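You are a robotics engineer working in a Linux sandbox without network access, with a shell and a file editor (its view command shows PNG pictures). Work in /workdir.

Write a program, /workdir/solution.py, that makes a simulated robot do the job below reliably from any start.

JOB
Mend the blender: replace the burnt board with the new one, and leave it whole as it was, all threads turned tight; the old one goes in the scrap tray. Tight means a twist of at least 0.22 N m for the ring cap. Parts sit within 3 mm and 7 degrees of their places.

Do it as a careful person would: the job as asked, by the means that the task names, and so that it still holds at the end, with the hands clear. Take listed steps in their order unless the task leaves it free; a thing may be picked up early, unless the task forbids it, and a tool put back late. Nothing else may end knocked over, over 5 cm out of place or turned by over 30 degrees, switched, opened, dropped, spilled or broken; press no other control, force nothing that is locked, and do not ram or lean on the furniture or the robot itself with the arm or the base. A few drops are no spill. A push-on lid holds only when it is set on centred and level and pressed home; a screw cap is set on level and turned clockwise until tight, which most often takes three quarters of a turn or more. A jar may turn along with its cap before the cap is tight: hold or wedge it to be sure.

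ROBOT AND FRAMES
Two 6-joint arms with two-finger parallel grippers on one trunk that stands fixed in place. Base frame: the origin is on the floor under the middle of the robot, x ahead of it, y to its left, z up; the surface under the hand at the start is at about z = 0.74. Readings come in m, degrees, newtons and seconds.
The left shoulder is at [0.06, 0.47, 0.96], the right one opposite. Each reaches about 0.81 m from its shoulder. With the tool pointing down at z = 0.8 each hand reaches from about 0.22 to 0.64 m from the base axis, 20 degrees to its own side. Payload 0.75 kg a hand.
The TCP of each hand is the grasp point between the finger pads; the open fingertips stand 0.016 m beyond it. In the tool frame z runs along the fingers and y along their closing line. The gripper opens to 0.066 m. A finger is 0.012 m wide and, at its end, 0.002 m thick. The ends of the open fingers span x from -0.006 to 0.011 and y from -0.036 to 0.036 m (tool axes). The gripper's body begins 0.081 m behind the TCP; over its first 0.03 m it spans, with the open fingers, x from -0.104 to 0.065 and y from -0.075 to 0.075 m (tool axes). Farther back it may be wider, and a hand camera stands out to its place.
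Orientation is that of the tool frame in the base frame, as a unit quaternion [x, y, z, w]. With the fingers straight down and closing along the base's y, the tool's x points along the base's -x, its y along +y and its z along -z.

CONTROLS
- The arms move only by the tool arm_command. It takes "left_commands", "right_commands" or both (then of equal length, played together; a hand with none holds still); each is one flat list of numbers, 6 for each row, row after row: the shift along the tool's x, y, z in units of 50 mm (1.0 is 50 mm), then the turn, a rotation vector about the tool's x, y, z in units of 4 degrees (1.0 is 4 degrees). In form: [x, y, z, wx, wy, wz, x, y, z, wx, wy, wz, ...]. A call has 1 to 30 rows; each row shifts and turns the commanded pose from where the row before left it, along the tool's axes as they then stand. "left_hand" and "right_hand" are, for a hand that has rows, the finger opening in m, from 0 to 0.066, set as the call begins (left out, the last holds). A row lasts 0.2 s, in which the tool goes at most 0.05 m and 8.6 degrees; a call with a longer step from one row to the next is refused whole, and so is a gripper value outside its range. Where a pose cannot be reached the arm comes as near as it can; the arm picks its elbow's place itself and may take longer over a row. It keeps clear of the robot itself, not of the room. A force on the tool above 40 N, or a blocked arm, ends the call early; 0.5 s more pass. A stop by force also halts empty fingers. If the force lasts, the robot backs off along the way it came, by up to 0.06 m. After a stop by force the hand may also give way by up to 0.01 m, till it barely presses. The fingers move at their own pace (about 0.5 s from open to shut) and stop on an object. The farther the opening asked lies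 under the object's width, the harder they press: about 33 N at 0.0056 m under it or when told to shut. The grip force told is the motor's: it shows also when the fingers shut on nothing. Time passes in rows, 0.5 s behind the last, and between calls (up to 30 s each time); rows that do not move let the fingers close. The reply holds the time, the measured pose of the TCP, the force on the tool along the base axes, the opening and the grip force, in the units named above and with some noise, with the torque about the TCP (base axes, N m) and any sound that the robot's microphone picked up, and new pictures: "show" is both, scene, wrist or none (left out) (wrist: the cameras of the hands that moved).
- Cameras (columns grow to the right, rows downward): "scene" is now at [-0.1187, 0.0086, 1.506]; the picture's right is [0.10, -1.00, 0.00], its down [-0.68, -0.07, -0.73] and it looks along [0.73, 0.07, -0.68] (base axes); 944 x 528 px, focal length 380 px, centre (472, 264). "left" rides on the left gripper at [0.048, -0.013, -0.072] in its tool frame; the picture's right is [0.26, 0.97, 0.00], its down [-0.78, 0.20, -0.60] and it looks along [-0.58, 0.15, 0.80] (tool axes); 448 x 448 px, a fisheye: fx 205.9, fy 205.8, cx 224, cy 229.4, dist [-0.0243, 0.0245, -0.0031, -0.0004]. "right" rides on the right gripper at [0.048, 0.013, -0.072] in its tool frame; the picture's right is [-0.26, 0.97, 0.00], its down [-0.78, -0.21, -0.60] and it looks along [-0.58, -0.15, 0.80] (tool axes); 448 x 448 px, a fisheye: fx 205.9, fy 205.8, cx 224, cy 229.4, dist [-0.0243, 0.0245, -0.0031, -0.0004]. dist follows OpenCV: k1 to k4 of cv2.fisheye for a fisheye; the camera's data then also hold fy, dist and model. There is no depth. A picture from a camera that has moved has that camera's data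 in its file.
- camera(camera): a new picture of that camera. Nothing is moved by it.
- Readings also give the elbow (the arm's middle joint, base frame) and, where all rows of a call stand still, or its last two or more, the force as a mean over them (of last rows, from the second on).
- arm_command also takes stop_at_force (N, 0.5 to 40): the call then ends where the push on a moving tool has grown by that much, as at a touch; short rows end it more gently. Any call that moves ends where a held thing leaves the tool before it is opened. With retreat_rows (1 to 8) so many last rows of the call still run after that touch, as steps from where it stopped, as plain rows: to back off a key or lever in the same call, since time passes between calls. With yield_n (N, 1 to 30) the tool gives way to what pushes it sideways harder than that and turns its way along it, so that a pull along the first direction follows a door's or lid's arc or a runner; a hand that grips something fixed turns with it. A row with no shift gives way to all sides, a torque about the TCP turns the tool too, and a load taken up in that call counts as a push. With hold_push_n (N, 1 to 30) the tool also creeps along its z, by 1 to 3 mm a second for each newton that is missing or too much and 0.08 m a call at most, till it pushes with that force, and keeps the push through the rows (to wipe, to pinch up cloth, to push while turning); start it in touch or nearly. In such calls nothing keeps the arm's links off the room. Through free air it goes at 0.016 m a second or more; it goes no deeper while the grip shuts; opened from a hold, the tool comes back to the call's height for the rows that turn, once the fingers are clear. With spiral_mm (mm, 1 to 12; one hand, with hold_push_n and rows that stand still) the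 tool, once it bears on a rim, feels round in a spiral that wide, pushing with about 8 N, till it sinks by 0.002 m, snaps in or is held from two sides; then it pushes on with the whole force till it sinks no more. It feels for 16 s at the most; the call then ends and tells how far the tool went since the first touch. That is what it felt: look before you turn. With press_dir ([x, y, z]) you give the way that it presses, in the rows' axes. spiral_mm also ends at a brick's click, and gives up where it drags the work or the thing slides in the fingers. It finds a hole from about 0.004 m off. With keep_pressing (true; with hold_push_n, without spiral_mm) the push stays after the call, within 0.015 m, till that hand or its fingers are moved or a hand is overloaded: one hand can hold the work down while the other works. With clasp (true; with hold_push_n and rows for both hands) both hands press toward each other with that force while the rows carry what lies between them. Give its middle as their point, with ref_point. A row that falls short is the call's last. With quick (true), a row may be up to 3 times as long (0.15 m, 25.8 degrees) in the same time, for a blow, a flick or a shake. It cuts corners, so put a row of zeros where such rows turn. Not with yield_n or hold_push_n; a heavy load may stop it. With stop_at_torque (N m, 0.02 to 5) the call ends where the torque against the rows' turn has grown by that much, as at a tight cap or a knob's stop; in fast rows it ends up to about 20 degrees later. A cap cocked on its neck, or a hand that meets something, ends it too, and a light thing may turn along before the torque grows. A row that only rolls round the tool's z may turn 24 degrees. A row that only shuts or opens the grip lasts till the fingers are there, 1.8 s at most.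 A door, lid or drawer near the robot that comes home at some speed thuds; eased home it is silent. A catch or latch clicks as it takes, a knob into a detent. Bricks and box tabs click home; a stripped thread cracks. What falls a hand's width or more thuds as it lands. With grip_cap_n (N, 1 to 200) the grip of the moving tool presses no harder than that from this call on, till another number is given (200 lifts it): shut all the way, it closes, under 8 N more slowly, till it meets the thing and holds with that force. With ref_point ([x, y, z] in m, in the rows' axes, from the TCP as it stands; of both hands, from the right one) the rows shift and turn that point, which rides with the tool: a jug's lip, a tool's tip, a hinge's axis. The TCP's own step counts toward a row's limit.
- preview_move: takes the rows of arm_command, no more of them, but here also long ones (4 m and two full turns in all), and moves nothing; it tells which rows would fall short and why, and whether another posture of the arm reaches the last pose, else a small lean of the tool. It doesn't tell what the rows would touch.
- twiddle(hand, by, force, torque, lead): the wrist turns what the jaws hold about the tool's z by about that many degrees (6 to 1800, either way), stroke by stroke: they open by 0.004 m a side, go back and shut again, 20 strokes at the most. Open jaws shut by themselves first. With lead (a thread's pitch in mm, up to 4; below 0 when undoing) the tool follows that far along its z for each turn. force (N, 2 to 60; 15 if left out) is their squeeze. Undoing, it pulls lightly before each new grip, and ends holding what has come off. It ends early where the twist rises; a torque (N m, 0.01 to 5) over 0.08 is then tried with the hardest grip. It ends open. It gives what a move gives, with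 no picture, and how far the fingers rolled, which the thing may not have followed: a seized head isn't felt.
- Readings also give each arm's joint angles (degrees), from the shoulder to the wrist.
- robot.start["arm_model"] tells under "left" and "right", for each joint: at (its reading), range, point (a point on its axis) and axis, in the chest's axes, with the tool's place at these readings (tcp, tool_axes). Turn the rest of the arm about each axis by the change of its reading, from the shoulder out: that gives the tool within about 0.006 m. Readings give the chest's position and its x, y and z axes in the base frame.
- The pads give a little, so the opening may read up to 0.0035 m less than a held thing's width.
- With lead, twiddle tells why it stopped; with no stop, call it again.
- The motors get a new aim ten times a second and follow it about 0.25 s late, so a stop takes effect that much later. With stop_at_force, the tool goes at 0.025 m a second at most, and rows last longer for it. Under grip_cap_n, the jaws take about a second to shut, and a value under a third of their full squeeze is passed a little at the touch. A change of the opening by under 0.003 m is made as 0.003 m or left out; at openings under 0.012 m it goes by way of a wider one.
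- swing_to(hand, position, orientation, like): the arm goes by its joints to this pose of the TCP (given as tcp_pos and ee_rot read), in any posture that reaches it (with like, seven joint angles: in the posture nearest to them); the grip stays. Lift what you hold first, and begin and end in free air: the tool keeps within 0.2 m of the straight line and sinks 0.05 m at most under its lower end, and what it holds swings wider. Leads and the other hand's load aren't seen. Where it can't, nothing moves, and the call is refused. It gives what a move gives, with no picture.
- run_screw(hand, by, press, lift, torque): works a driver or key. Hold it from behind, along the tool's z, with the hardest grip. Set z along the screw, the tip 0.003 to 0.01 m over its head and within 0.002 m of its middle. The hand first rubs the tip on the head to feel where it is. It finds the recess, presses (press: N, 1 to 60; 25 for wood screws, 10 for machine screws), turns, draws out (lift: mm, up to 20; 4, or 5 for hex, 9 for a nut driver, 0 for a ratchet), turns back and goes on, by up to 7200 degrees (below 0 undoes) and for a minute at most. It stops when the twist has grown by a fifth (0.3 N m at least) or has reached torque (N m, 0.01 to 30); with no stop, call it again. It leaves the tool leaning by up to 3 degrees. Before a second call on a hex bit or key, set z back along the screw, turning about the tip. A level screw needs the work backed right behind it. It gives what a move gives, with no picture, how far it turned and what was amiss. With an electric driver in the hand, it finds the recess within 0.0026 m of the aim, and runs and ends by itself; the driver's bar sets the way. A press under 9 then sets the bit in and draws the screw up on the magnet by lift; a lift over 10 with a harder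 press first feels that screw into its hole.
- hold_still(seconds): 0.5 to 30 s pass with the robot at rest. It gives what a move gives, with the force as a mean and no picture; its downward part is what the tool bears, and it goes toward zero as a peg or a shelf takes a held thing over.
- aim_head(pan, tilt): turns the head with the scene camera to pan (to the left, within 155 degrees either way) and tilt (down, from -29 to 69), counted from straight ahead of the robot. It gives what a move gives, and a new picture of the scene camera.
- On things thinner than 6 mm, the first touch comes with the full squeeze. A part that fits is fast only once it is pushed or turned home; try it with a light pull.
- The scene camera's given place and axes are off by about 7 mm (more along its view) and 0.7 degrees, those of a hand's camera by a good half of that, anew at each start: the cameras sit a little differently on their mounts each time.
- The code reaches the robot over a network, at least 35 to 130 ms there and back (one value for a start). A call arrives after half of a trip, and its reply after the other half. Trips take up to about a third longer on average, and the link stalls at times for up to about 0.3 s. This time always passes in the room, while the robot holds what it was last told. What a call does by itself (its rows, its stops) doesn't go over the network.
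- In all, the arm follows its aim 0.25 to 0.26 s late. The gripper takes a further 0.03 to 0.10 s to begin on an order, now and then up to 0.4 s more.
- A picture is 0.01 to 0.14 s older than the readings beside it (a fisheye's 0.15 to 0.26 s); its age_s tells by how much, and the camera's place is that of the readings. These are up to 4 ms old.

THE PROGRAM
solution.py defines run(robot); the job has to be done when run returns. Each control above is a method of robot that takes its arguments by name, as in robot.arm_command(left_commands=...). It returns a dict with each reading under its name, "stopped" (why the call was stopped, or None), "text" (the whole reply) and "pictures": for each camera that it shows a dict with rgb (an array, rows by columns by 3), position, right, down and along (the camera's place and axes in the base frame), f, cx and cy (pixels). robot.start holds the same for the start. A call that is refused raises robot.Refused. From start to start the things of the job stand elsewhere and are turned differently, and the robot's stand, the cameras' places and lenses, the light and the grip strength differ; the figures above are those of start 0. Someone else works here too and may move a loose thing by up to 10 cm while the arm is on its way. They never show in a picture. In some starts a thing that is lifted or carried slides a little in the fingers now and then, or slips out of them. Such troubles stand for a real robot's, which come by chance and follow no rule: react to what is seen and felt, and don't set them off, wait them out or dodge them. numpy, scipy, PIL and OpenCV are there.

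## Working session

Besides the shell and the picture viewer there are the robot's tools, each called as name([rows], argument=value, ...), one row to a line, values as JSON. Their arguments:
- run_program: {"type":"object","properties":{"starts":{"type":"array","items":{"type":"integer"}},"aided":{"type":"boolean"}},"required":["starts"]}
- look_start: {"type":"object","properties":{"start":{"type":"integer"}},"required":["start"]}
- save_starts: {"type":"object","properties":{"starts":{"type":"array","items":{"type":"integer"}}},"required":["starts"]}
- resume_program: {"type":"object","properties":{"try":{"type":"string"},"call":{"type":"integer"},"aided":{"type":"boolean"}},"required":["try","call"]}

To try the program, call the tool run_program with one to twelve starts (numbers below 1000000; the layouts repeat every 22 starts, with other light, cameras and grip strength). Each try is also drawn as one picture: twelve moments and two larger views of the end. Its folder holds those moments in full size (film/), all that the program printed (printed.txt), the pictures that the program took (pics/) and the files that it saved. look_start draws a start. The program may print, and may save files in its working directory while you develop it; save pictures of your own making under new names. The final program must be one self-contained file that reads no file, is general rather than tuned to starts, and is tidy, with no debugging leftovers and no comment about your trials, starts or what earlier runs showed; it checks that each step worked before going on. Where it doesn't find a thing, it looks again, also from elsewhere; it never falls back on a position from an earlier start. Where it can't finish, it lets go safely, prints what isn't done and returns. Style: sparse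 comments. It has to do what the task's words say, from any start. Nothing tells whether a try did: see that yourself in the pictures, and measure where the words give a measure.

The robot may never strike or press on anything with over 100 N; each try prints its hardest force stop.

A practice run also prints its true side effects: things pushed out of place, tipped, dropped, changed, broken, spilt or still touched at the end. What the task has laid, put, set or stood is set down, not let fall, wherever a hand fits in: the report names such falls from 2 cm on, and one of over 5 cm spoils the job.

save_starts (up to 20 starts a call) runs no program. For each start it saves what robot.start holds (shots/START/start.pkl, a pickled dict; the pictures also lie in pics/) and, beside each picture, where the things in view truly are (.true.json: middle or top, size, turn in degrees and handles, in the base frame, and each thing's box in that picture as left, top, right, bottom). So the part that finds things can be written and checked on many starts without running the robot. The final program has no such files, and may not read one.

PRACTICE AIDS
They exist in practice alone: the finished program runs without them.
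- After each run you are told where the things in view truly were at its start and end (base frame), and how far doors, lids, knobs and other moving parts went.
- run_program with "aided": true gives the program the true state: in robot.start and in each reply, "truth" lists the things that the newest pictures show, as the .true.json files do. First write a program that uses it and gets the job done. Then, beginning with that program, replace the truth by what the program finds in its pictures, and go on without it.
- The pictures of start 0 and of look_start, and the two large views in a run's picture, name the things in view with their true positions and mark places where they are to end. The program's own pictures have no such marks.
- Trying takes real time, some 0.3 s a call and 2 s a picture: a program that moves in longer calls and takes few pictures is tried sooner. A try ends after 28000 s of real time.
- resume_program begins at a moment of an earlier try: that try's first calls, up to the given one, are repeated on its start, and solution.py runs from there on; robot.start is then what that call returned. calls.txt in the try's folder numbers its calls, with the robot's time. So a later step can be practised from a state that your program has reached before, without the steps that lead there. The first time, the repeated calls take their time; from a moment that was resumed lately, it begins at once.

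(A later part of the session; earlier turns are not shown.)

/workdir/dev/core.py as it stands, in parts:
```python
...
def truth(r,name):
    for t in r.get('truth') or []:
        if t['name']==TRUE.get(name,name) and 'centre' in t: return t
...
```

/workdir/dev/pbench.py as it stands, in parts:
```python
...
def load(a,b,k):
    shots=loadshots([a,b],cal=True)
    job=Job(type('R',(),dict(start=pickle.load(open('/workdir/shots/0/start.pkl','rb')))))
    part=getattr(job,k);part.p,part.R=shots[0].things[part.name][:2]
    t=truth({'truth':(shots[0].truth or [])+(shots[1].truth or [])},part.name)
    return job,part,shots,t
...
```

```bash
cd /workdir && cat src/20_arm.py; head -c 3000 runs/095_start329/calls.txt
```

```text
# Arm kinematics: joint places in the upright zero posture, from the shoulder.
SHOULDER = {"left": np.array([0.06, 0.47, 0.96]), "right": np.array([0.06, -0.47, 0.96])}
HANDED = {"left": -1.0, "right": 1.0}
ELBOW, FOREARM, HAND = np.array([0.0596, 0, 0.3]), 0.3, 0.1997
LINKS = np.array([[0, 0, 0], ELBOW, [0, 0, 0], [0, 0, FOREARM], [0, 0, 0], [0, 0, HAND]])
LIMITS = np.radians([[-172, -101, 14, -172, -102, -172], [172, 69, 175, 172, 123, 172]])
EASY = np.radians([0, 0, 90, 0, 60, 0])

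# Hand geometry in tool axes; a finger has its pad at y = 0.
FINGER = np.vstack([lattice((-0.002, 0.009), (0, 0.002), [0.0165]), lattice((-0.016, 0.018), (0, 0.02), [-0.025]),
                    lattice((-0.028, 0.023), (0, 0.044), (-0.045, -0.081))])
SOLIDS = [
    np.vstack([lattice((-0.032, 0.032), (-0.075, 0.075), (-0.081, -0.125)), lattice([0.045], [0], (-0.081, -0.125))]),
    lattice((-0.108, -0.03), (-0.028, 0.028), (-0.081, -0.15)),
    lattice((0.03, 0.066), (-0.03, 0.03), (-0.062, -0.1)),
    lattice((-0.04, 0.04), (-0.04, 0.04), (-0.125, -0.23)),
]
FINGER_PLANES, *SOLID_PLANES = [ConvexHull(corners).equations for corners in [FINGER] + SOLIDS]
PAD, OPEN = np.array([0.0036, 0, 0.0115]), 0.066


def fingers(width):
    return [(FINGER + EY * width / 2) * [1, side, 1] for side in (1, -1)]


def headroom(p, R):
    """How much lower the gripper's body may come over the table."""
    return p[2] + (np.vstack(SOLIDS) @ R[2]).min() - TABLE - 0.008


def chain(side, q):
    """Tool position, tool axes, joint places and joint axes at the joint angles q."""
    p, R, places, axes = SHOULDER[side], np.eye(3), [], []
    for i, (angle, link) in enumerate(zip(q, LINKS)):
        c, s = np.cos(angle), np.sin(angle)
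        places.append(p)
        if i in (0, 3, 5):
            s *= HANDED[side]
            axes.append(R[:, 2] * HANDED[side])
            R = R @ [[c, -s, 0], [s, c, 0], [0, 0, 1]]
        else:
            axes.append(R[:, 1])
            R = R @ [[c, 0, s], [0, 1, 0], [-s, 0, c]]
        p = p + R @ link
    return p, R, np.array(places), np.array(axes)


def lag(side, q):
    """Reading minus command while a joint moves in its positive and in its negative sense; it grows with the levers."""
    p, _, places, _ = chain(side, q)
    upper, fore, tool = np.diff(np.vstack([places[[0, 2, 4]], p]), axis=0) @ unit((places[4] - places[0]) * FLAT)
    positive = [-0.11, 1.35 * upper + 0.4 * tool, -0.04, -0.05, 0.9 * tool - 0.16, -0.1]
    negative = [0.14, 0.55 + 5.35 * upper + 3.5 * fore + tool, 0.65 + 0.4 * tool, 0.05, 0.3 + 0.65 * tool, 0.1]
    return np.radians([positive, negative])


def inverse(side, p, R):
    """The two sets of joint angles for a tool pose; none if it is out of reach."""
    wrist = p - HAND * R[:, 2] - SHOULDER[side]
    upper, skew = norm(ELBOW), np.arctan2(ELBOW[0], ELBOW[2])
    cosine = (wrist @ wrist - upper**2 - FOREARM**2) / (2 * upper * FOREARM)
    if abs(cosine) > 1:
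        return np.zeros((0, 6))
    bend, pan = np.arccos(cosine), np.arctan2(wrist[1], wrist[0])
    rise = np.arctan2(norm(wrist[:2]), wrist[2]) - skew
    rise -= np.arctan2(FOREARM * np.sin(bend), upper + FOREARM * np.cos(bend))
    M = (turn(EZ * pan) @ turn(EY * (rise + bend + skew))).T @ R
    a, b, c = np.arctan2(M[1, 2], M[0, 2]), np.arccos(np.clip(M[2, 2], -1, 1)), np.arctan2(M[2, 1], -M[2, 0])
    s = HANDED[side]
    return np.array([[s * pan, rise, bend + skew, s * a, b, s * c],
                     [s * pan, rise, bend + skew, s * a + np.pi, -b, s * c + np.pi]])


class Arm:
    """One arm, moved in calibrated coordinates with its joint friction made up for."""

    def __init__(self, robot, readings, side):
        self.robot, self.readings, self.side = robot, readings, side
        self.offset, self.shift = np.zeros(6), np.zeros(3)
        self.command, self.clearing, self.heard = self.joints(), None, ""
        p, R = self.pose()
        lens = readings["pictures"][side]
        self.eye = (lens["position"] - p) @ R, R.T @ np.array([lens["right"], lens["down"], lens["along"]]).T

    def read(self, name):
        return self.readings[f"{self.side}_{name}"]

    def joints(self):
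        q = np.radians(np.delete(self.read("joint angles"), 2))
        p, _, places, axes = chain(self.side, q)
        J = np.cross(axes, p - places)
        return q + J @ np.linalg.solve(J.T @ J + 0.03 * np.eye(3), self.read("tcp_pos") - p)

    def pose(self, q=None):
        p, R, _, _ = chain(self.side, (self.joints() if q is None else q) + self.offset)
        return p + self.shift, R

    def outward(self, p):
        return bearing(p - self.shift - SHOULDER[self.side])

    def solve(self, p, R, near=EASY):
        options = wrap(inverse(self.side, p - self.shift, R) - self.offset, 2 * np.pi)
        options = options[((options > LIMITS[0]) & (options < LIMITS[1])).all(1)]
        return options[abs(options - near).sum(1).argmin()] if len(options) else None

    def reaches(self, *poses):
        """Whether the poses are in reach with room to spare at every joint, the wrist well bent and always one way."""
        q = [self.solve(*pose) for pose in poses]
        if any(angles is None for angles in q):
            return False
        spare, wrist = np.minimum(q - LIMITS[0], LIMITS[1] - q), np.array(q)[:, 4]
        return (spare > np.radians([5, 3, 12, 8, 5, 8])).all() and (wrist * np.sign(wrist[0]) > 0.22).all()

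    def ease(self, *poses):
        """The least bend of the elbow in these poses, counted up to an ample one."""
        return min(50, *[np.degrees(self.solve(*pose)[2]) for pose in poses])

    def clearance(self, q, obstacles, width, load=None):
        """Least distance of hand, load and forearm from the obstacles (points with radii), or the headroom if less."""
        p, R, places, _ = chain(self.side, q + self.offset)
        local = (obstacles[:, :3] - p - self.shift) @ R
        gaps = [outside(FINGER_PLANES, np.c_[local[:, 0], abs(local[:, 1]) - width / 2, local[:, 2]])]
        gaps += [outside(planes, local) for planes in SOLID_PLANES + ([] if load is None else [load.equations])]
        along, seen = unit(places[4] - places[2]), obstacles[:, :3] - self.shift - places[2]
        gaps.append(norm(seen - np.clip(seen @ along, 0, FOREARM)[:, None] * along) - 0.04)
        return np.min(gaps - obstacles[:, 3], initial=headroom(p + self.shift, R))

    def bulk(self):
        """Points with radii that cover the hand and forearm."""
        p, R, places, _ = chain(self.side, self.joints() + self.offset)
        corners = [(a + b) / 2 for solid in SOLIDS + fingers(self.read("grip_width")) for a, b in product(solid, solid)]
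        shell, forearm = np.unique(np.round(corners, 2), axis=0) @ R.T + p, np.linspace(*places[[4, 2]], 7)
        return np.vstack([balls(shell + self.shift, 0.008), balls(forearm + self.shift, 0.045)])

    def rows(self, a, b):
        """The rows from one joint command to another, each with the command at its end."""
        (p, R), (p1, R1) = chain(self.side, a)[:2], chain(self.side, b)[:2]
        row = np.r_[R.T @ (p1 - p) / 0.05, np.degrees(rotvec(R.T @ R1)) / 4]
        if norm(row[:3]) < 0.8 and norm(row[3:]) < 2.1 and abs(b - a).max() < 0.15:
            return [(row, b)]
        return self.rows(a, (a + b) / 2) + self.rows((a + b) / 2, b)

    def send(self, commands, still=2, **options):
        """Plays joint commands as rows of tool motion."""
        stops = [self.command, *commands]
        stops += stops[-1:] * still
        rows = [row for a, b in zip(stops, stops[1:]) for row in self.rows(a, b)]
        for i in range(0, len(rows), 30):
            part, ends = zip(*rows[i:i + 30])
            reply = self.robot.arm_command(**{f"{self.side}_commands": np.ravel(part).tolist()}, **options)
            self.readings.update(reply)
            self.heard += "".join(line for line in reply["text"].splitlines() if line.startswith("heard"))
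            self.command = self.joints() if reply["stopped"] else ends[-1]
            if reply["stopped"]:
                raise Trouble(f"{self.side} arm: {reply['stopped']}")

    def plan(self, poses):
        path = [self.joints()]
        for p, R in poses:
            q = self.solve(p, R, path[-1])
            if q is None or abs(q - path[-1]).max() > 1.5:
                raise Trouble(f"the {self.side} arm cannot reach {p.round(3)}")
            path.append(q)
        return path[1:]

    def track(self, path):
        """Follows joint angles, leading each joint by its friction."""
        at, command, commands, sense = self.joints(), self.command, [], np.zeros(6)
        for q in path:
            moving, lags = np.sign(q - at) * (abs(q - at) > 6e-4), lag(self.side, q)
            lead = np.where(moving > 0, *lags)
            if (moving * (moving - sense)).any():
                commands.append(np.where(moving != 0, at - 0.85 * lead - 0.15 * lags.mean(0), command))
            at, sense = np.where(moving != 0, q, at), np.where(moving != 0, moving, sense)
            command = np.where(moving != 0, q - lead, command)
            commands.append(command)
        self.send(commands)

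    def line(self, p, R, step=0.02):
        """Goes straight to a pose; returns by how much the tool stays off it."""
        self.track(self.plan(between(self.pose(), (p, R), step, 5)))
        return self.pose()[0] - p

    def error(self, p, R, point=PAD):
        at, axes = self.pose()
        return at + axes @ point - p - R @ point

    def bears(self):
        """Whether more pushes the tool up than the joints' friction could feign, which is more at short reach."""
        return self.read("wrist_force")[2] > max(8, 3.8 / norm((self.pose()[0] - SHOULDER[self.side]) * FLAT))

    def twist(self):
        return -self.pose()[1][:, 2] @ self.read("wrist_torque")

    def eased(self, p, R, point):
        """Shoulder and elbow overshoot when they reverse; a pose close to the given one that spares them this."""
        q = self.joints()
        goal, (_, _, places, axes) = self.solve(p, R, q), chain(self.side, q + self.offset)
        J = np.hstack([np.cross(axes, p - self.shift + R @ point - places) / 0.0006, axes / 0.02]).T
        for spared in ([1, 2], [1]) if goal is not None and abs(goal - q).max() < 0.1 else ():
            sense = np.isin(range(6), spared) * (self.command - self.slack(q))
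            step = lsq_linear(J, J @ (goal - q), (np.where(sense > 0, 0, -1), np.where(sense < 0, 0, 1)), "bvls")
            if step.cost < 0.5:
                return self.pose(q + step.x)
        return p, R

    def steer(self, p, R, point, gain=0.3):
        """Goes to a pose and returns the error at a point of the tool; the next move makes up for the miss."""
        aim = self.eased(p, R, point)
        self.line(*aim)
        error, q = self.error(p, R, point), self.joints()
        if not self.bears():
            self.command = self.command + gain * (q - self.solve(*aim, q)) * (2 if norm(error) > 0.006 else 1)
        return error

    def settle(self, p, R, within=0.001, point=PAD):
        for _ in range(4):
            error = norm(self.steer(p, R, point) * [1, 1, 0.6])
            if error < within:
                break
        if error > 0.006:
            raise Trouble(f"the {self.side} hand does not get to {p.round(3)}")

    def lower(self, p, R, to=0.0, point=PAD, step=0.003, guided=0.0):
        """Steps down to a height above a pose, or until the tool bears on something; returns its height."""
        aim = height = self.error(p, R, point)[2]
        for _ in range(int((height - to) / step) + 4):
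            aim = max(min(aim, height) - step, to)
            before, height = height, aim + self.steer(p + EZ * aim, R, point, 0.3 * (aim > guided))[2]
            if height < to + 0.001 or height - aim > 0.007 or (self.bears() and before - height < 0.6 * step):
                break
        return height

    def slack(self, q):
        """The command under which no joint creeps."""
        return q - lag(self.side, q).mean(0)

    def relax(self, **options):
        self.send([self.slack(self.joints())], **options)

    def swing(self, q):
        """Goes to the joint angles by the robot's own planning, after which the command is known exactly."""
        p, R = chain(self.side, q)[:2]
        like = np.insert(np.degrees(q), 2, 0).tolist()
        self.readings.update(self.robot.swing_to(
            hand=self.side, position=p.tolist(), orientation=Rotation.from_matrix(R).as_quat().tolist(), like=like))
        self.command = q

    def resync(self):
        """The robot's commanded pose drifts as rows turn and shift it; this sets it anew where the arm is."""
        with suppress(self.robot.Refused):
            self.swing(self.slack(self.joints()))

    def ascent(self, q, back):
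        """Postures that take the hand up, straight or also backward, and in the end over the shoulder."""
        while True:
            yield q
            p, R = self.pose(q)
            p = p - back * FLAT * R[:, 2]
            wrist = p - self.shift - HAND * R[:, 2] - SHOULDER[self.side]
            spare = np.sqrt(max(0.603**2 - (wrist[2] + 0.03)**2, 0)) - norm(wrist[:2])
            higher = self.solve(p + EZ * 0.03 + unit(wrist * FLAT) * min(spare, 0), R, q)
            if higher is None or abs(higher - q).max() > 0.6 or p[2] > 1.05:
                break
            q = higher
        yield from np.linspace(q, np.r_[q[0], np.radians([-20, 95]), q[3:]], 9)[1:]

    def route(self, goal, obstacles, load):
        """Joint angles that lead to the goal clear of the obstacles, as low as may be."""
        start, width = self.joints(), self.read("grip_width")
        tips = np.vstack(fingers(width) + ([] if load is None else [load.points]))

        def room(q):
            p, R = self.pose(q)
            return min(self.clearance(q, obstacles, width, load), p[2] + (tips @ R[2]).min() - TABLE)

        def clear(q):
            return room(q) >= min(0.025, *[gap - 0.003 + 0.15 * norm(self.pose(q)[0] - p) for gap, p in ends])

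        def crossing(a, b):
            """The wrist passes its stretched posture by the pitch joint alone."""
            near = min(a, b, key=lambda q: abs(q[4]))
            return [a] + [np.r_[near[:4], 0.2 * np.sign(q[4]), near[5]] for q in (a, b) if a[4] * b[4] < 0] + [b]

        ends = [(room(q), self.pose(q)[0]) for q in (start, goal)]
        for back in (0, 0.03):
            up, down = [list(takewhile(lambda q: room(q) > min(gap - 0.004, 0.008), self.ascent(q, back)))
                        for q, (gap, _) in zip((start, goal), ends)]
            for i, j in sorted(product(range(len(up)), range(len(down))), key=lambda pair: sum(pair) + 0.1 * max(pair)):
                stops = crossing(up[i], down[j])
                steps = np.vstack([spaced(a, b, 0.04) for a, b in zip(stops, stops[1:])])
                if all(clear(q) for k in range(8) for q in steps[k::8]):
                    return up[1:i] + stops + down[:j][::-1]
        raise Trouble(f"the {self.side} arm finds no way to {ends[1][1].round(3)}")

    def travel(self, p, R, obstacles, load=None):
        goal = self.solve(p, R)
        if goal is None:
            raise Trouble(f"the {self.side} arm cannot reach {p.round(3)}")
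        self.clearing = None
        self.send([self.slack(q) for q in self.route(goal, obstacles, load)])
        if abs(self.joints() - goal).max() > 0.2:
            self.swing(self.slack(goal))
        self.resync()
        self.clearing = p, R

    def rise(self, z):
        """Goes straight up to a height, or as far as the arm reaches."""
        p, R = self.pose()
        self.track(self.plan(takewhile(self.reaches, between((p, R), (at_height(p, max(z, p[2])), R), 0.007, 5))))

    def withdraw(self):
        """Goes up, and then back to the last pose in free air."""
        if self.clearing:
            self.rise(self.clearing[0][2])
            self.line(*self.clearing, 0.01)

    def grip(self, width):
        self.send([], still=3, **{f"{self.side}_hand": float(width)})
        return self.read("grip_width")

    def loosen(self):
        self.relax()
        self.grip(min(self.read("grip_width") + 0.016, OPEN))

    def look(self):
        self.relax(show="wrist")
        return Shot(self.readings["pictures"][self.side], self)


1 2.0 s swing_to
2 4.3 s swing_to
3 11.1 s arm_command
4 12.7 s arm_command
5 13.5 s swing_to
6 15.3 s arm_command
7 16.5 s arm_command
8 23.2 s arm_command
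9 24.8 s arm_command
10 25.6 s swing_to
11 27.0 s arm_command
12 28.2 s arm_command
13 32.6 s arm_command
14 33.5 s swing_to
15 34.8 s arm_command
16 36.0 s arm_command
17 40.5 s arm_command
18 41.3 s swing_to
19 42.7 s arm_command
20 43.9 s arm_command
21 50.5 s arm_command
22 52.1 s arm_command
23 52.9 s swing_to
24 54.3 s arm_command
25 55.5 s arm_command
26 59.9 s arm_command
27 60.8 s swing_to
28 62.1 s arm_command
29 63.3 s arm_command
30 67.8 s arm_command
31 68.6 s swing_to
32 70.0 s arm_command
33 71.2 s arm_command
34 77.9 s arm_command
35 79.5 s arm_command
36 80.3 s swing_to
37 81.7 s arm_command
38 82.9 s arm_command
39 87.3 s arm_command
40 88.2 s swing_to
41 89.5 s arm_command
42 90.7 s arm_command
43 95.2 s arm_command
44 96.0 s swing_to
45 97.4 s arm_command
46 98.6 s arm_command
47 101.6 s arm_command
48 102.4 s swing_to
49 103.8 s arm_command
50 105.0 s arm_command
51 111.6 s arm_command
52 113.2 s arm_command
53 114.0 s swing_to
54 115.4 s arm_command
55 116.6 s arm_command
56 119.5 s arm_command
57 120.3 s swing_to
58 132.2 s arm_command
59 133.1 s swing_to
60 134.4 s arm_command
61 135.6 s arm_command
62 142.3 s arm_command
63 143.9 s arm_command
64 144.7 s swing_to
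65 146.1 s arm_command
66 147.3 s arm_command
67 151.8 s arm_command
68 152.6 s swing_to
69 154.0 s arm_command
70 155.2 s arm_command
71 159.6 s arm_command
72 160.4 s swing_to
73 161.8 s arm_command
74 163.0 s arm_command
75 169.8 s arm_command
76 171.3 s arm_command
77 172.1 s swing_to
78 173.5 s arm_command
79 174.7 s arm_command
80 179.2 s arm_command
81 180.0 s swing_to
82 181.8 s arm_command
83 183.0 s arm_command
84 187.5 s arm_command
85 188.3 s swing_to
86 190.1 s arm_command
87 191.2 s arm_command
88 198.0 s arm_command
89 199.5 s arm_command
90 200.3 s swing_to
91 201.7 s arm_command
92 202.9 s arm_command
93 207.4 s arm_command
94 208.2 s swing_to
95 209.6 s arm_command
96 210.8 s arm_command
97 215.3 s arm_command
98 216.1 s swing_to
99 217.5 s arm_command
100 218.7 s arm_command
101 223.2 s arm_command
102 224.0 s swing_to
103 225.3 s arm_command
104 226.6 s arm_command
105 233.3 s arm_command
106 234.8 s arm_command
107 235.7 s swing_to
108 237.0 s arm_command
109 238.2 s arm_command
110 242.7 s arm_command
111 243.5 s swing_to
112 261.5 s arm_command
113 262.3 s swing_to
114 263.4 s arm_command
115 264.7 s arm_command
116 271.4 s arm_command
117 273.0 s arm_command
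118 273.8 s swing_to
119 275.0 s arm_command
120 281.9 s arm_command
121 283.5 s arm_command
122 284.3 s swing_to
123 285.5 s arm_command
124 286.7 s arm_command
125 293.4 s arm_command
126 295.2 s arm_command
127 296.0 s swing_to
128 297.2 s arm_command
129 300.4 s arm_command
130 301.2 s swing_to
131 302.4 s arm_command
132 303.8 s arm_command
133 304.9 s arm_command
134 306.4 s arm_command
135 307.8 s arm_command
136 309.2 s arm
```

```bash
cd /workdir && cat > dev/yaws.py <<'E'
import sys; sys.path.insert(0,'/workdir/dev')
from core import *
for d in sorted(sum([glob.glob('/workdir/runs/%s_*'%a) for a in sys.argv[1:]],[])):
    out=[]
    for ck in('remove_knob','remove_ring','remove_shell','fit_shell','fit_ring','fit_knob','rest'):
        f=d+'/ck_%s.pkl'%ck
        if not os.path.exists(f): continue
        try: job=pickle.load(open(f,'rb'))[1]
        except Exception as e: continue
        r=job.left.readings
        g=lambda n:(lambda t:'  -  ' if not t else '%5.1f'%t['yaw'])(truth(r,n))
        out.append('%s b%s s%s'%(ck[:1]+ck.split('_')[-1][:3],g('blender'),g('shell')))
    print(d.split('/')[-1].ljust(13),' | '.join(out))
E
python dev/yaws.py 081 083 084 085 092 093 094
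```

```text
081_start176  rkno b-90.0 s-90.0 | rrin b-90.0 s-90.0 | rshe b  -   s-87.0 | fshe b-87.0 s-44.0 | frin b-90.0 s-87.0 | fkno b-91.0 s-88.0 | rres b-91.0 s-88.0
081_start177  rkno b-90.0 s-90.0 | rrin b-91.0 s-91.0 | rshe b-88.0 s-84.0 | fshe b-88.0 s-20.0 | frin b-91.0 s-88.0 | fkno b-91.0 s-96.0 | rres b-91.0 s-96.0
081_start178  rkno b-90.0 s-90.0 | rrin b-90.0 s-90.0 | rshe b-87.0 s-88.0 | fshe b-87.0 s-30.0 | frin b-90.0 s-91.0 | fkno b-91.0 s-92.0 | rres b-91.0 s-92.0
081_start179  rkno b-90.0 s-90.0 | rrin b-90.0 s-90.0 | rshe b-87.0 s-88.0 | fshe b-87.0 s-53.0 | frin b-89.0 s-89.0 | fkno b-92.0 s-96.0 | rres b-92.0 s-96.0
081_start180  rkno b-90.0 s-90.0 | rrin b-90.0 s-90.0 | rshe b-87.0 s-87.0 | fshe b-88.0 s-52.0 | frin b-87.0 s-89.0 | fkno b-91.0 s-94.0 | rres b-91.0 s-94.0
081_start181  rkno b-90.0 s-90.0 | rrin b-90.0 s-90.0 | rshe b-87.0 s-89.0 | fshe b-87.0 s-30.0 | frin b-87.0 s-88.0 | fkno b-91.0 s-96.0 | rres b-91.0 s-96.0
081_start183  rkno b-90.0 s-90.0 | rrin b-90.0 s-90.0 | rshe b-87.0 s-87.0 | fshe b-87.0 s-27.0 | frin b-90.0 s-87.0 | fkno b-91.0 s-88.0 | rres b-91.0 s-88.0
081_start184  rkno b-90.0 s-90.0 | rrin b-90.0 s-90.0 | rshe b-88.0 s-85.0 | fshe b-88.0 s-36.0 | frin b-87.0 s-89.0 | fkno b-91.0 s-95.0 | rres b-91.0 s-95.0
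081_start186  rkno b-90.0 s-90.0 | rrin b-90.0 s-90.0 | rshe b-87.0 s-87.0 | fshe b-87.0 s-37.0 | frin b-90.0 s-92.0 | fkno b-91.0 s-94.0 | rres b-91.0 s-94.0
081_start188  rkno b-90.0 s-90.0 | rrin b-90.0 s-90.0 | rshe b  -   s-87.0 | fshe b-88.0 s-37.0 | frin b-92.0 s-89.0 | fkno b-91.0 s-89.0 | rres b-91.0 s-89.0
081_start192  rkno b-90.0 s-90.0 | rrin b-90.0 s-90.0 | rshe b  -   s-88.0 | fshe b-87.0 s-34.0 | frin b-91.0 s-89.0 | fkno b-90.0 s-88.0 | rres b-90.0 s-89.0
081_start193  rkno b-90.0 s-90.0 | rrin b-90.0 s-90.0 | rshe b  -   s-87.0 | fshe b-87.0 s-24.0 | frin b-87.0 s-87.0 | fkno b-91.0 s-91.0 | rres b-91.0 s-91.0
083_start217  rkno b-90.0 s-90.0 | rrin b-90.0 s-90.0 | rshe b  -   s-84.0 | fshe b-88.0 s-53.0 | frin b-89.0 s-90.0 | fkno b-90.0 s-91.0
083_start220  rkno b-90.0 s-90.0 | rrin b-90.0 s-90.0 | rshe b  -   s-86.0 | fshe b-88.0 s-43.0 | frin b-90.0 s-88.0 | fkno b-91.0 s-96.0 | rres b-90.0 s-95.0
083_start221  rkno b-90.0 s-90.0 | rrin b-90.0 s-90.0 | rshe b-87.0 s-87.0 | fshe b-87.0 s-27.0 | frin b-91.0 s-89.0 | fkno b-91.0 s-88.0 | rres b-91.0 s-88.0
083_start222  rkno b-90.0 s-90.0 | rrin b-90.0 s-90.0 | rshe b-87.0 s-87.0
083_start223  rkno b-90.0 s-90.0 | rrin b-90.0 s-90.0 | rshe b-87.0 s-87.0 | fshe b-87.0 s-37.0 | frin b-87.0 s-89.0 | fkno b-91.0 s-93.0 | rres b-91.0 s-93.0
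083_start226  rkno b-90.0 s-90.0 | rrin b-90.0 s-90.0 | rshe b-87.0 s-87.0
083_start227  rkno b-90.0 s-90.0 | rrin b-90.0 s-90.0 | rshe b-87.0 s-87.0 | fshe b-87.0 s-48.0 | frin b-90.0 s-88.0 | fkno b-90.0 s-89.0 | rres b-90.0 s-88.0
083_start229  rkno b-90.0 s-90.0 | rrin b-90.0 s-90.0 | rshe b-88.0 s-84.0 | fshe b-88.0 s-31.0 | frin b-88.0 s-88.0 | fkno b-90.0 s-94.0 | rres b-90.0 s-94.0
083_start232  rkno b-90.0 s-90.0 | rrin b-90.0 s-90.0 | rshe b  -   s-87.0 | fshe b-87.0 s-30.0 | frin b-92.0 s-89.0 | fkno b-90.0 s-87.0 | rres b-90.0 s-87.0
083_start237  rkno b-90.0 s-90.0 | rrin b-90.0 s-90.0 | rshe b  -   s-87.0 | fshe b-87.0 s-35.0 | frin b-89.0 s-88.0 | fkno b-91.0 s-90.0 | rres b-91.0 s-89.0
083_start240  rkno b-90.0 s-90.0 | rrin b-90.0 s-90.0 | rshe b-87.0 s-87.0 | fshe b-87.0 s-56.0 | frin b-87.0 s-87.0 | fkno b-90.0 s-90.0 | rres b-90.0 s-90.0
083_start241  rkno b-90.0 s-90.0 | rrin b-90.0 s-90.0 | rshe b  -   s-87.0 | fshe b-87.0 s-40.0 | frin b-87.0 s-88.0 | fkno b-91.0 s-95.0 | rres b-91.0 s-95.0
084_start242  
084_start243  rkno b-90.0 s-90.0 | rrin b-90.0 s-90.0 | rshe b-87.0 s-87.0 | fshe b-88.0 s-44.0 | frin b-88.0 s-88.0 | fkno b-91.0 s-94.0 | rres b-91.0 s-94.0
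084_start244  rkno b-90.0 s-90.0 | rrin b-90.0 s-90.0 | rshe b-87.0 s-88.0 | fshe b-87.0 s-30.0 | frin b-90.0 s-87.0 | fkno b-90.0 s-88.0 | rres b-91.0 s-88.0
084_start245  rkno b-90.0 s-90.0 | rrin b-90.0 s-90.0 | rshe b-87.0 s-88.0 | fshe b-88.0 s-57.0 | frin b-91.0 s-88.0 | fkno b-91.0 s-95.0 | rres b-91.0 s-95.0
084_start247  rkno b-90.0 s-90.0 | rrin b-90.0 s-90.0 | rshe b-88.0 s-88.0 | fshe b-87.0 s-26.0 | frin b-90.0 s-89.0 | fkno b-91.0 s-90.0 | rres b-91.0 s-90.0
084_start248  rkno b-90.0 s-90.0 | rrin b-90.0 s-90.0 | rshe b-88.0 s-87.0 | fshe b-88.0 s-40.0 | frin b-89.0 s-88.0 | fkno b-91.0 s-90.0 | rres b-91.0 s-90.0
084_start251  rkno b-90.0 s-90.0 | rrin b-90.0 s-90.0 | rshe b  -   s-88.0
084_start254  rkno b-90.0 s-90.0 | rrin b-90.0 s-90.0 | rshe b  -   s-87.0 | fshe b-87.0 s-24.0 | frin b-90.0 s-88.0 | fkno b-90.0 s-88.0 | rres b-90.0 s-89.0
084_start255  rkno b-90.0 s-90.0 | rrin b-90.0 s-90.0 | rshe b-87.0 s-87.0 | fshe b-87.0 s-24.0 | frin b-90.0 s-88.0 | fkno b-91.0 s-88.0 | rres b-91.0 s-88.0
084_start258  rkno b-90.0 s-90.0 | rrin b-90.0 s-90.0 | rshe b-87.0 s-87.0 | fshe b-87.0 s-25.0 | frin b-89.0 s-88.0 | fkno b-91.0 s-91.0 | rres b-91.0 s-91.0
084_start259  rkno b-90.0 s-90.0 | rrin b-90.0 s-90.0 | rshe b  -   s-87.0 | fshe b-88.0 s-24.0
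084_start262  rkno b-90.0 s-90.0 | rrin b-90.0 s-90.0 | rshe b-87.0 s-88.0
085_start242  rkno b-90.0 s-90.0 | rrin b-90.0 s-90.0 | rshe b  -   s-87.0 | fshe b-87.0 s-43.0
085_start262  rkno b-90.0 s-90.0 | rrin b-90.0 s-90.0 | rshe b-87.0 s-84.0
085_start264  rkno b-90.0 s-90.0 | rrin b-90.0 s-90.0 | rshe b  -   s-89.0 | fshe b-87.0 s-46.0
085_start265  rkno b-90.0 s-90.0 | rrin b-90.0 s-90.0 | rshe b-87.0 s-87.0
085_start267  rkno b-90.0 s-90.0 | rrin b-90.0 s-90.0 | rshe b-87.0 s-87.0
085_start268  rkno b-90.0 s-90.0 | rrin b-91.0 s-91.0 | rshe b-87.0 s-86.0
085_start278  rkno b-90.0 s-90.0 | rrin b-90.0 s-90.0 | rshe b-87.0 s-86.0 | fshe b-87.0 s-24.0
085_start286  rkno b-90.0 s-90.0 | rrin b-90.0 s-90.0 | rshe b  -   s-89.0 | fshe b-87.0 s-36.0
085_start289  rkno b-90.0 s-90.0 | rrin b-90.0 s-90.0 | rshe b-87.0 s-86.0
085_start300  rkno b-90.0 s-90.0 | rrin b-90.0 s-90.0 | rshe b-87.0 s-88.0 | fshe b-87.0 s-27.0
092_start0    rkno b-90.0 s-90.0 | rrin b-90.0 s-90.0 | rshe b  -   s-85.0 | fshe b-87.0 s-32.0 | frin b-90.0 s-88.0 | fkno b-90.0 s-87.0 | rres b-90.0 s-87.0
092_start1    rkno b-90.0 s-90.0 | rrin b-90.0 s-90.0 | rshe b-87.0 s-88.0 | fshe b-88.0 s-53.0 | frin b-87.0 s-89.0 | fkno b-89.0 s-89.0 | rres b-90.0 s-90.0
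092_start11   rkno b-90.0 s-90.0 | rrin b-90.0 s-90.0 | rshe b-87.0 s-87.0 | fshe b-87.0 s-96.0 | frin b-90.0 s-90.0 | fkno b-90.0 s-90.0 | rres b-90.0 s-90.0
092_start2    rkno b-90.0 s-90.0 | rrin b-90.0 s-90.0 | rshe b-87.0 s-88.0 | fshe b-87.0 s-30.0 | frin b-87.0 s-87.0 | fkno b-89.0 s-91.0 | rres b-89.0 s-91.0
092_start3    rkno b-90.0 s-90.0 | rrin b-90.0 s-90.0 | rshe b-87.0 s-88.0 | fshe b-87.0 s-54.0 | frin b-88.0 s-88.0 | fkno b-90.0 s-90.0 | rres b-90.0 s-90.0
092_start5    rkno b-90.0 s-90.0 | rrin b-90.0 s-90.0 | rshe b-87.0 s-88.0 | fshe b-87.0 s-44.0 | frin b-87.0 s-89.0 | fkno b-89.0 s-92.0 | rres b-89.0 s-92.0
092_start6    rkno b-90.0 s-90.0 | rrin b-90.0 s-90.0 | rshe b-87.0 s-87.0 | fshe b-87.0 s118.0 | frin b-90.0 s-89.0 | fkno b-89.0 s-88.0 | rres b-89.0 s-88.0
092_start7    rkno b-90.0 s-90.0 | rrin b-90.0 s-90.0 | rshe b-87.0 s-88.0 | fshe b-87.0 s-22.0 | frin b-91.0 s-89.0 | fkno b-89.0 s-89.0 | rres b-89.0 s-89.0
092_start8    rkno b-90.0 s-90.0 | rrin b-89.0 s-89.0 | rshe b-87.0 s-87.0 | fshe b-87.0 s 14.0 | frin b-87.0 s-88.0 | fkno b-89.0 s-94.0 | rres b-89.0 s-94.0
092_start9    rkno b-90.0 s-90.0 | rrin b-90.0 s-90.0 | rshe b-87.0 s-86.0
093_start10   rkno b-90.0 s-90.0 | rrin b-90.0 s-90.0 | rshe b-87.0 s-87.0 | fshe b-87.0 s-58.0 | frin b-89.0 s-89.0
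093_start12   rkno b-90.0 s-90.0 | rrin b-90.0 s-90.0 | rshe b-87.0 s-87.0 | fshe b-89.0 s-12.0 | frin b-92.0 s-89.0 | fkno b-90.0 s-87.0 | rres b-90.0 s-87.0
093_start13   rkno b-90.0 s-90.0 | rrin b-90.0 s-90.0 | rshe b-87.0 s-87.0 | fshe b-87.0 s-50.0 | frin b-89.0 s-88.0 | fkno b-89.0 s-89.0 | rres b-89.0 s-89.0
093_start14   rkno b-90.0 s-90.0 | rrin b-90.0 s-90.0 | rshe b-87.0 s-87.0 | fshe b-87.0 s-48.0 | frin b-87.0 s-89.0 | fkno b-90.0 s-92.0 | rres b-90.0 s-93.0
093_start15   rkno b-90.0 s-90.0 | rrin b-90.0 s-90.0 | rshe b-87.0 s-87.0 | fshe b-87.0 s-48.0 | frin b-91.0 s-88.0 | fkno b-90.0 s-87.0 | rres b-90.0 s-87.0
093_start16   rkno b-90.0 s-90.0 | rrin b-90.0 s-90.0 | rshe b  -   s-88.0 | fshe b-87.0 s-37.0 | frin b-91.0 s-88.0 | fkno b-90.0 s-88.0 | rres b-90.0 s-88.0
093_start17   rkno b-90.0 s-90.0 | rrin b-90.0 s-90.0 | rshe b  -   s-88.0 | fshe b-88.0 s-31.0 | frin b-90.0 s-89.0 | fkno b-89.0 s-88.0 | rres b-89.0 s-88.0
093_start18   rkno b-90.0 s-90.0 | rrin b-90.0 s-90.0 | rshe b-88.0 s-85.0 | fshe b-88.0 s-41.0 | frin b-90.0 s-87.0 | fkno b-90.0 s-87.0 | rres b-90.0 s-87.0
093_start19   rkno b-90.0 s-90.0 | rrin b-90.0 s-90.0 | rshe b  -   s-87.0 | fshe b-89.0 s-58.0 | frin b-87.0 s-88.0 | fkno b-90.0 s-92.0 | rres b-90.0 s-92.0
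093_start20   
094_start20   rkno b-90.0 s-90.0 | rrin b-90.0 s-90.0 | rshe b-87.0 s-87.0 | fshe b-88.0 s-40.0 | frin b-87.0 s-87.0 | fkno b-90.0 s-91.0 | rres b-90.0 s-91.0
094_start21   rkno b-90.0 s-90.0 | rrin b-90.0 s-90.0 | rshe b-87.0 s-84.0 | fshe b-87.0 s-38.0 | frin b-88.0 s-90.0 | fkno b-89.0 s-93.0 | rres b-89.0 s-92.0
094_start4    rkno b-90.0 s-90.0 | rrin b-91.0 s-91.0 | rshe b-87.0 s-87.0 | fshe b-88.0 s-52.0 | frin b-88.0 s-90.0 | fkno b-91.0 s-96.0 | rres b-91.0 s-95.0
094_start9    rkno b-90.0 s-90.0 | rrin b-90.0 s-90.0 | rshe b-87.0 s-83.0 | fshe b-87.0 s 63.0 | frin b-87.0 s-88.0 | fkno b-90.0 s-87.0 | rres b-90.0 s-87.0
```

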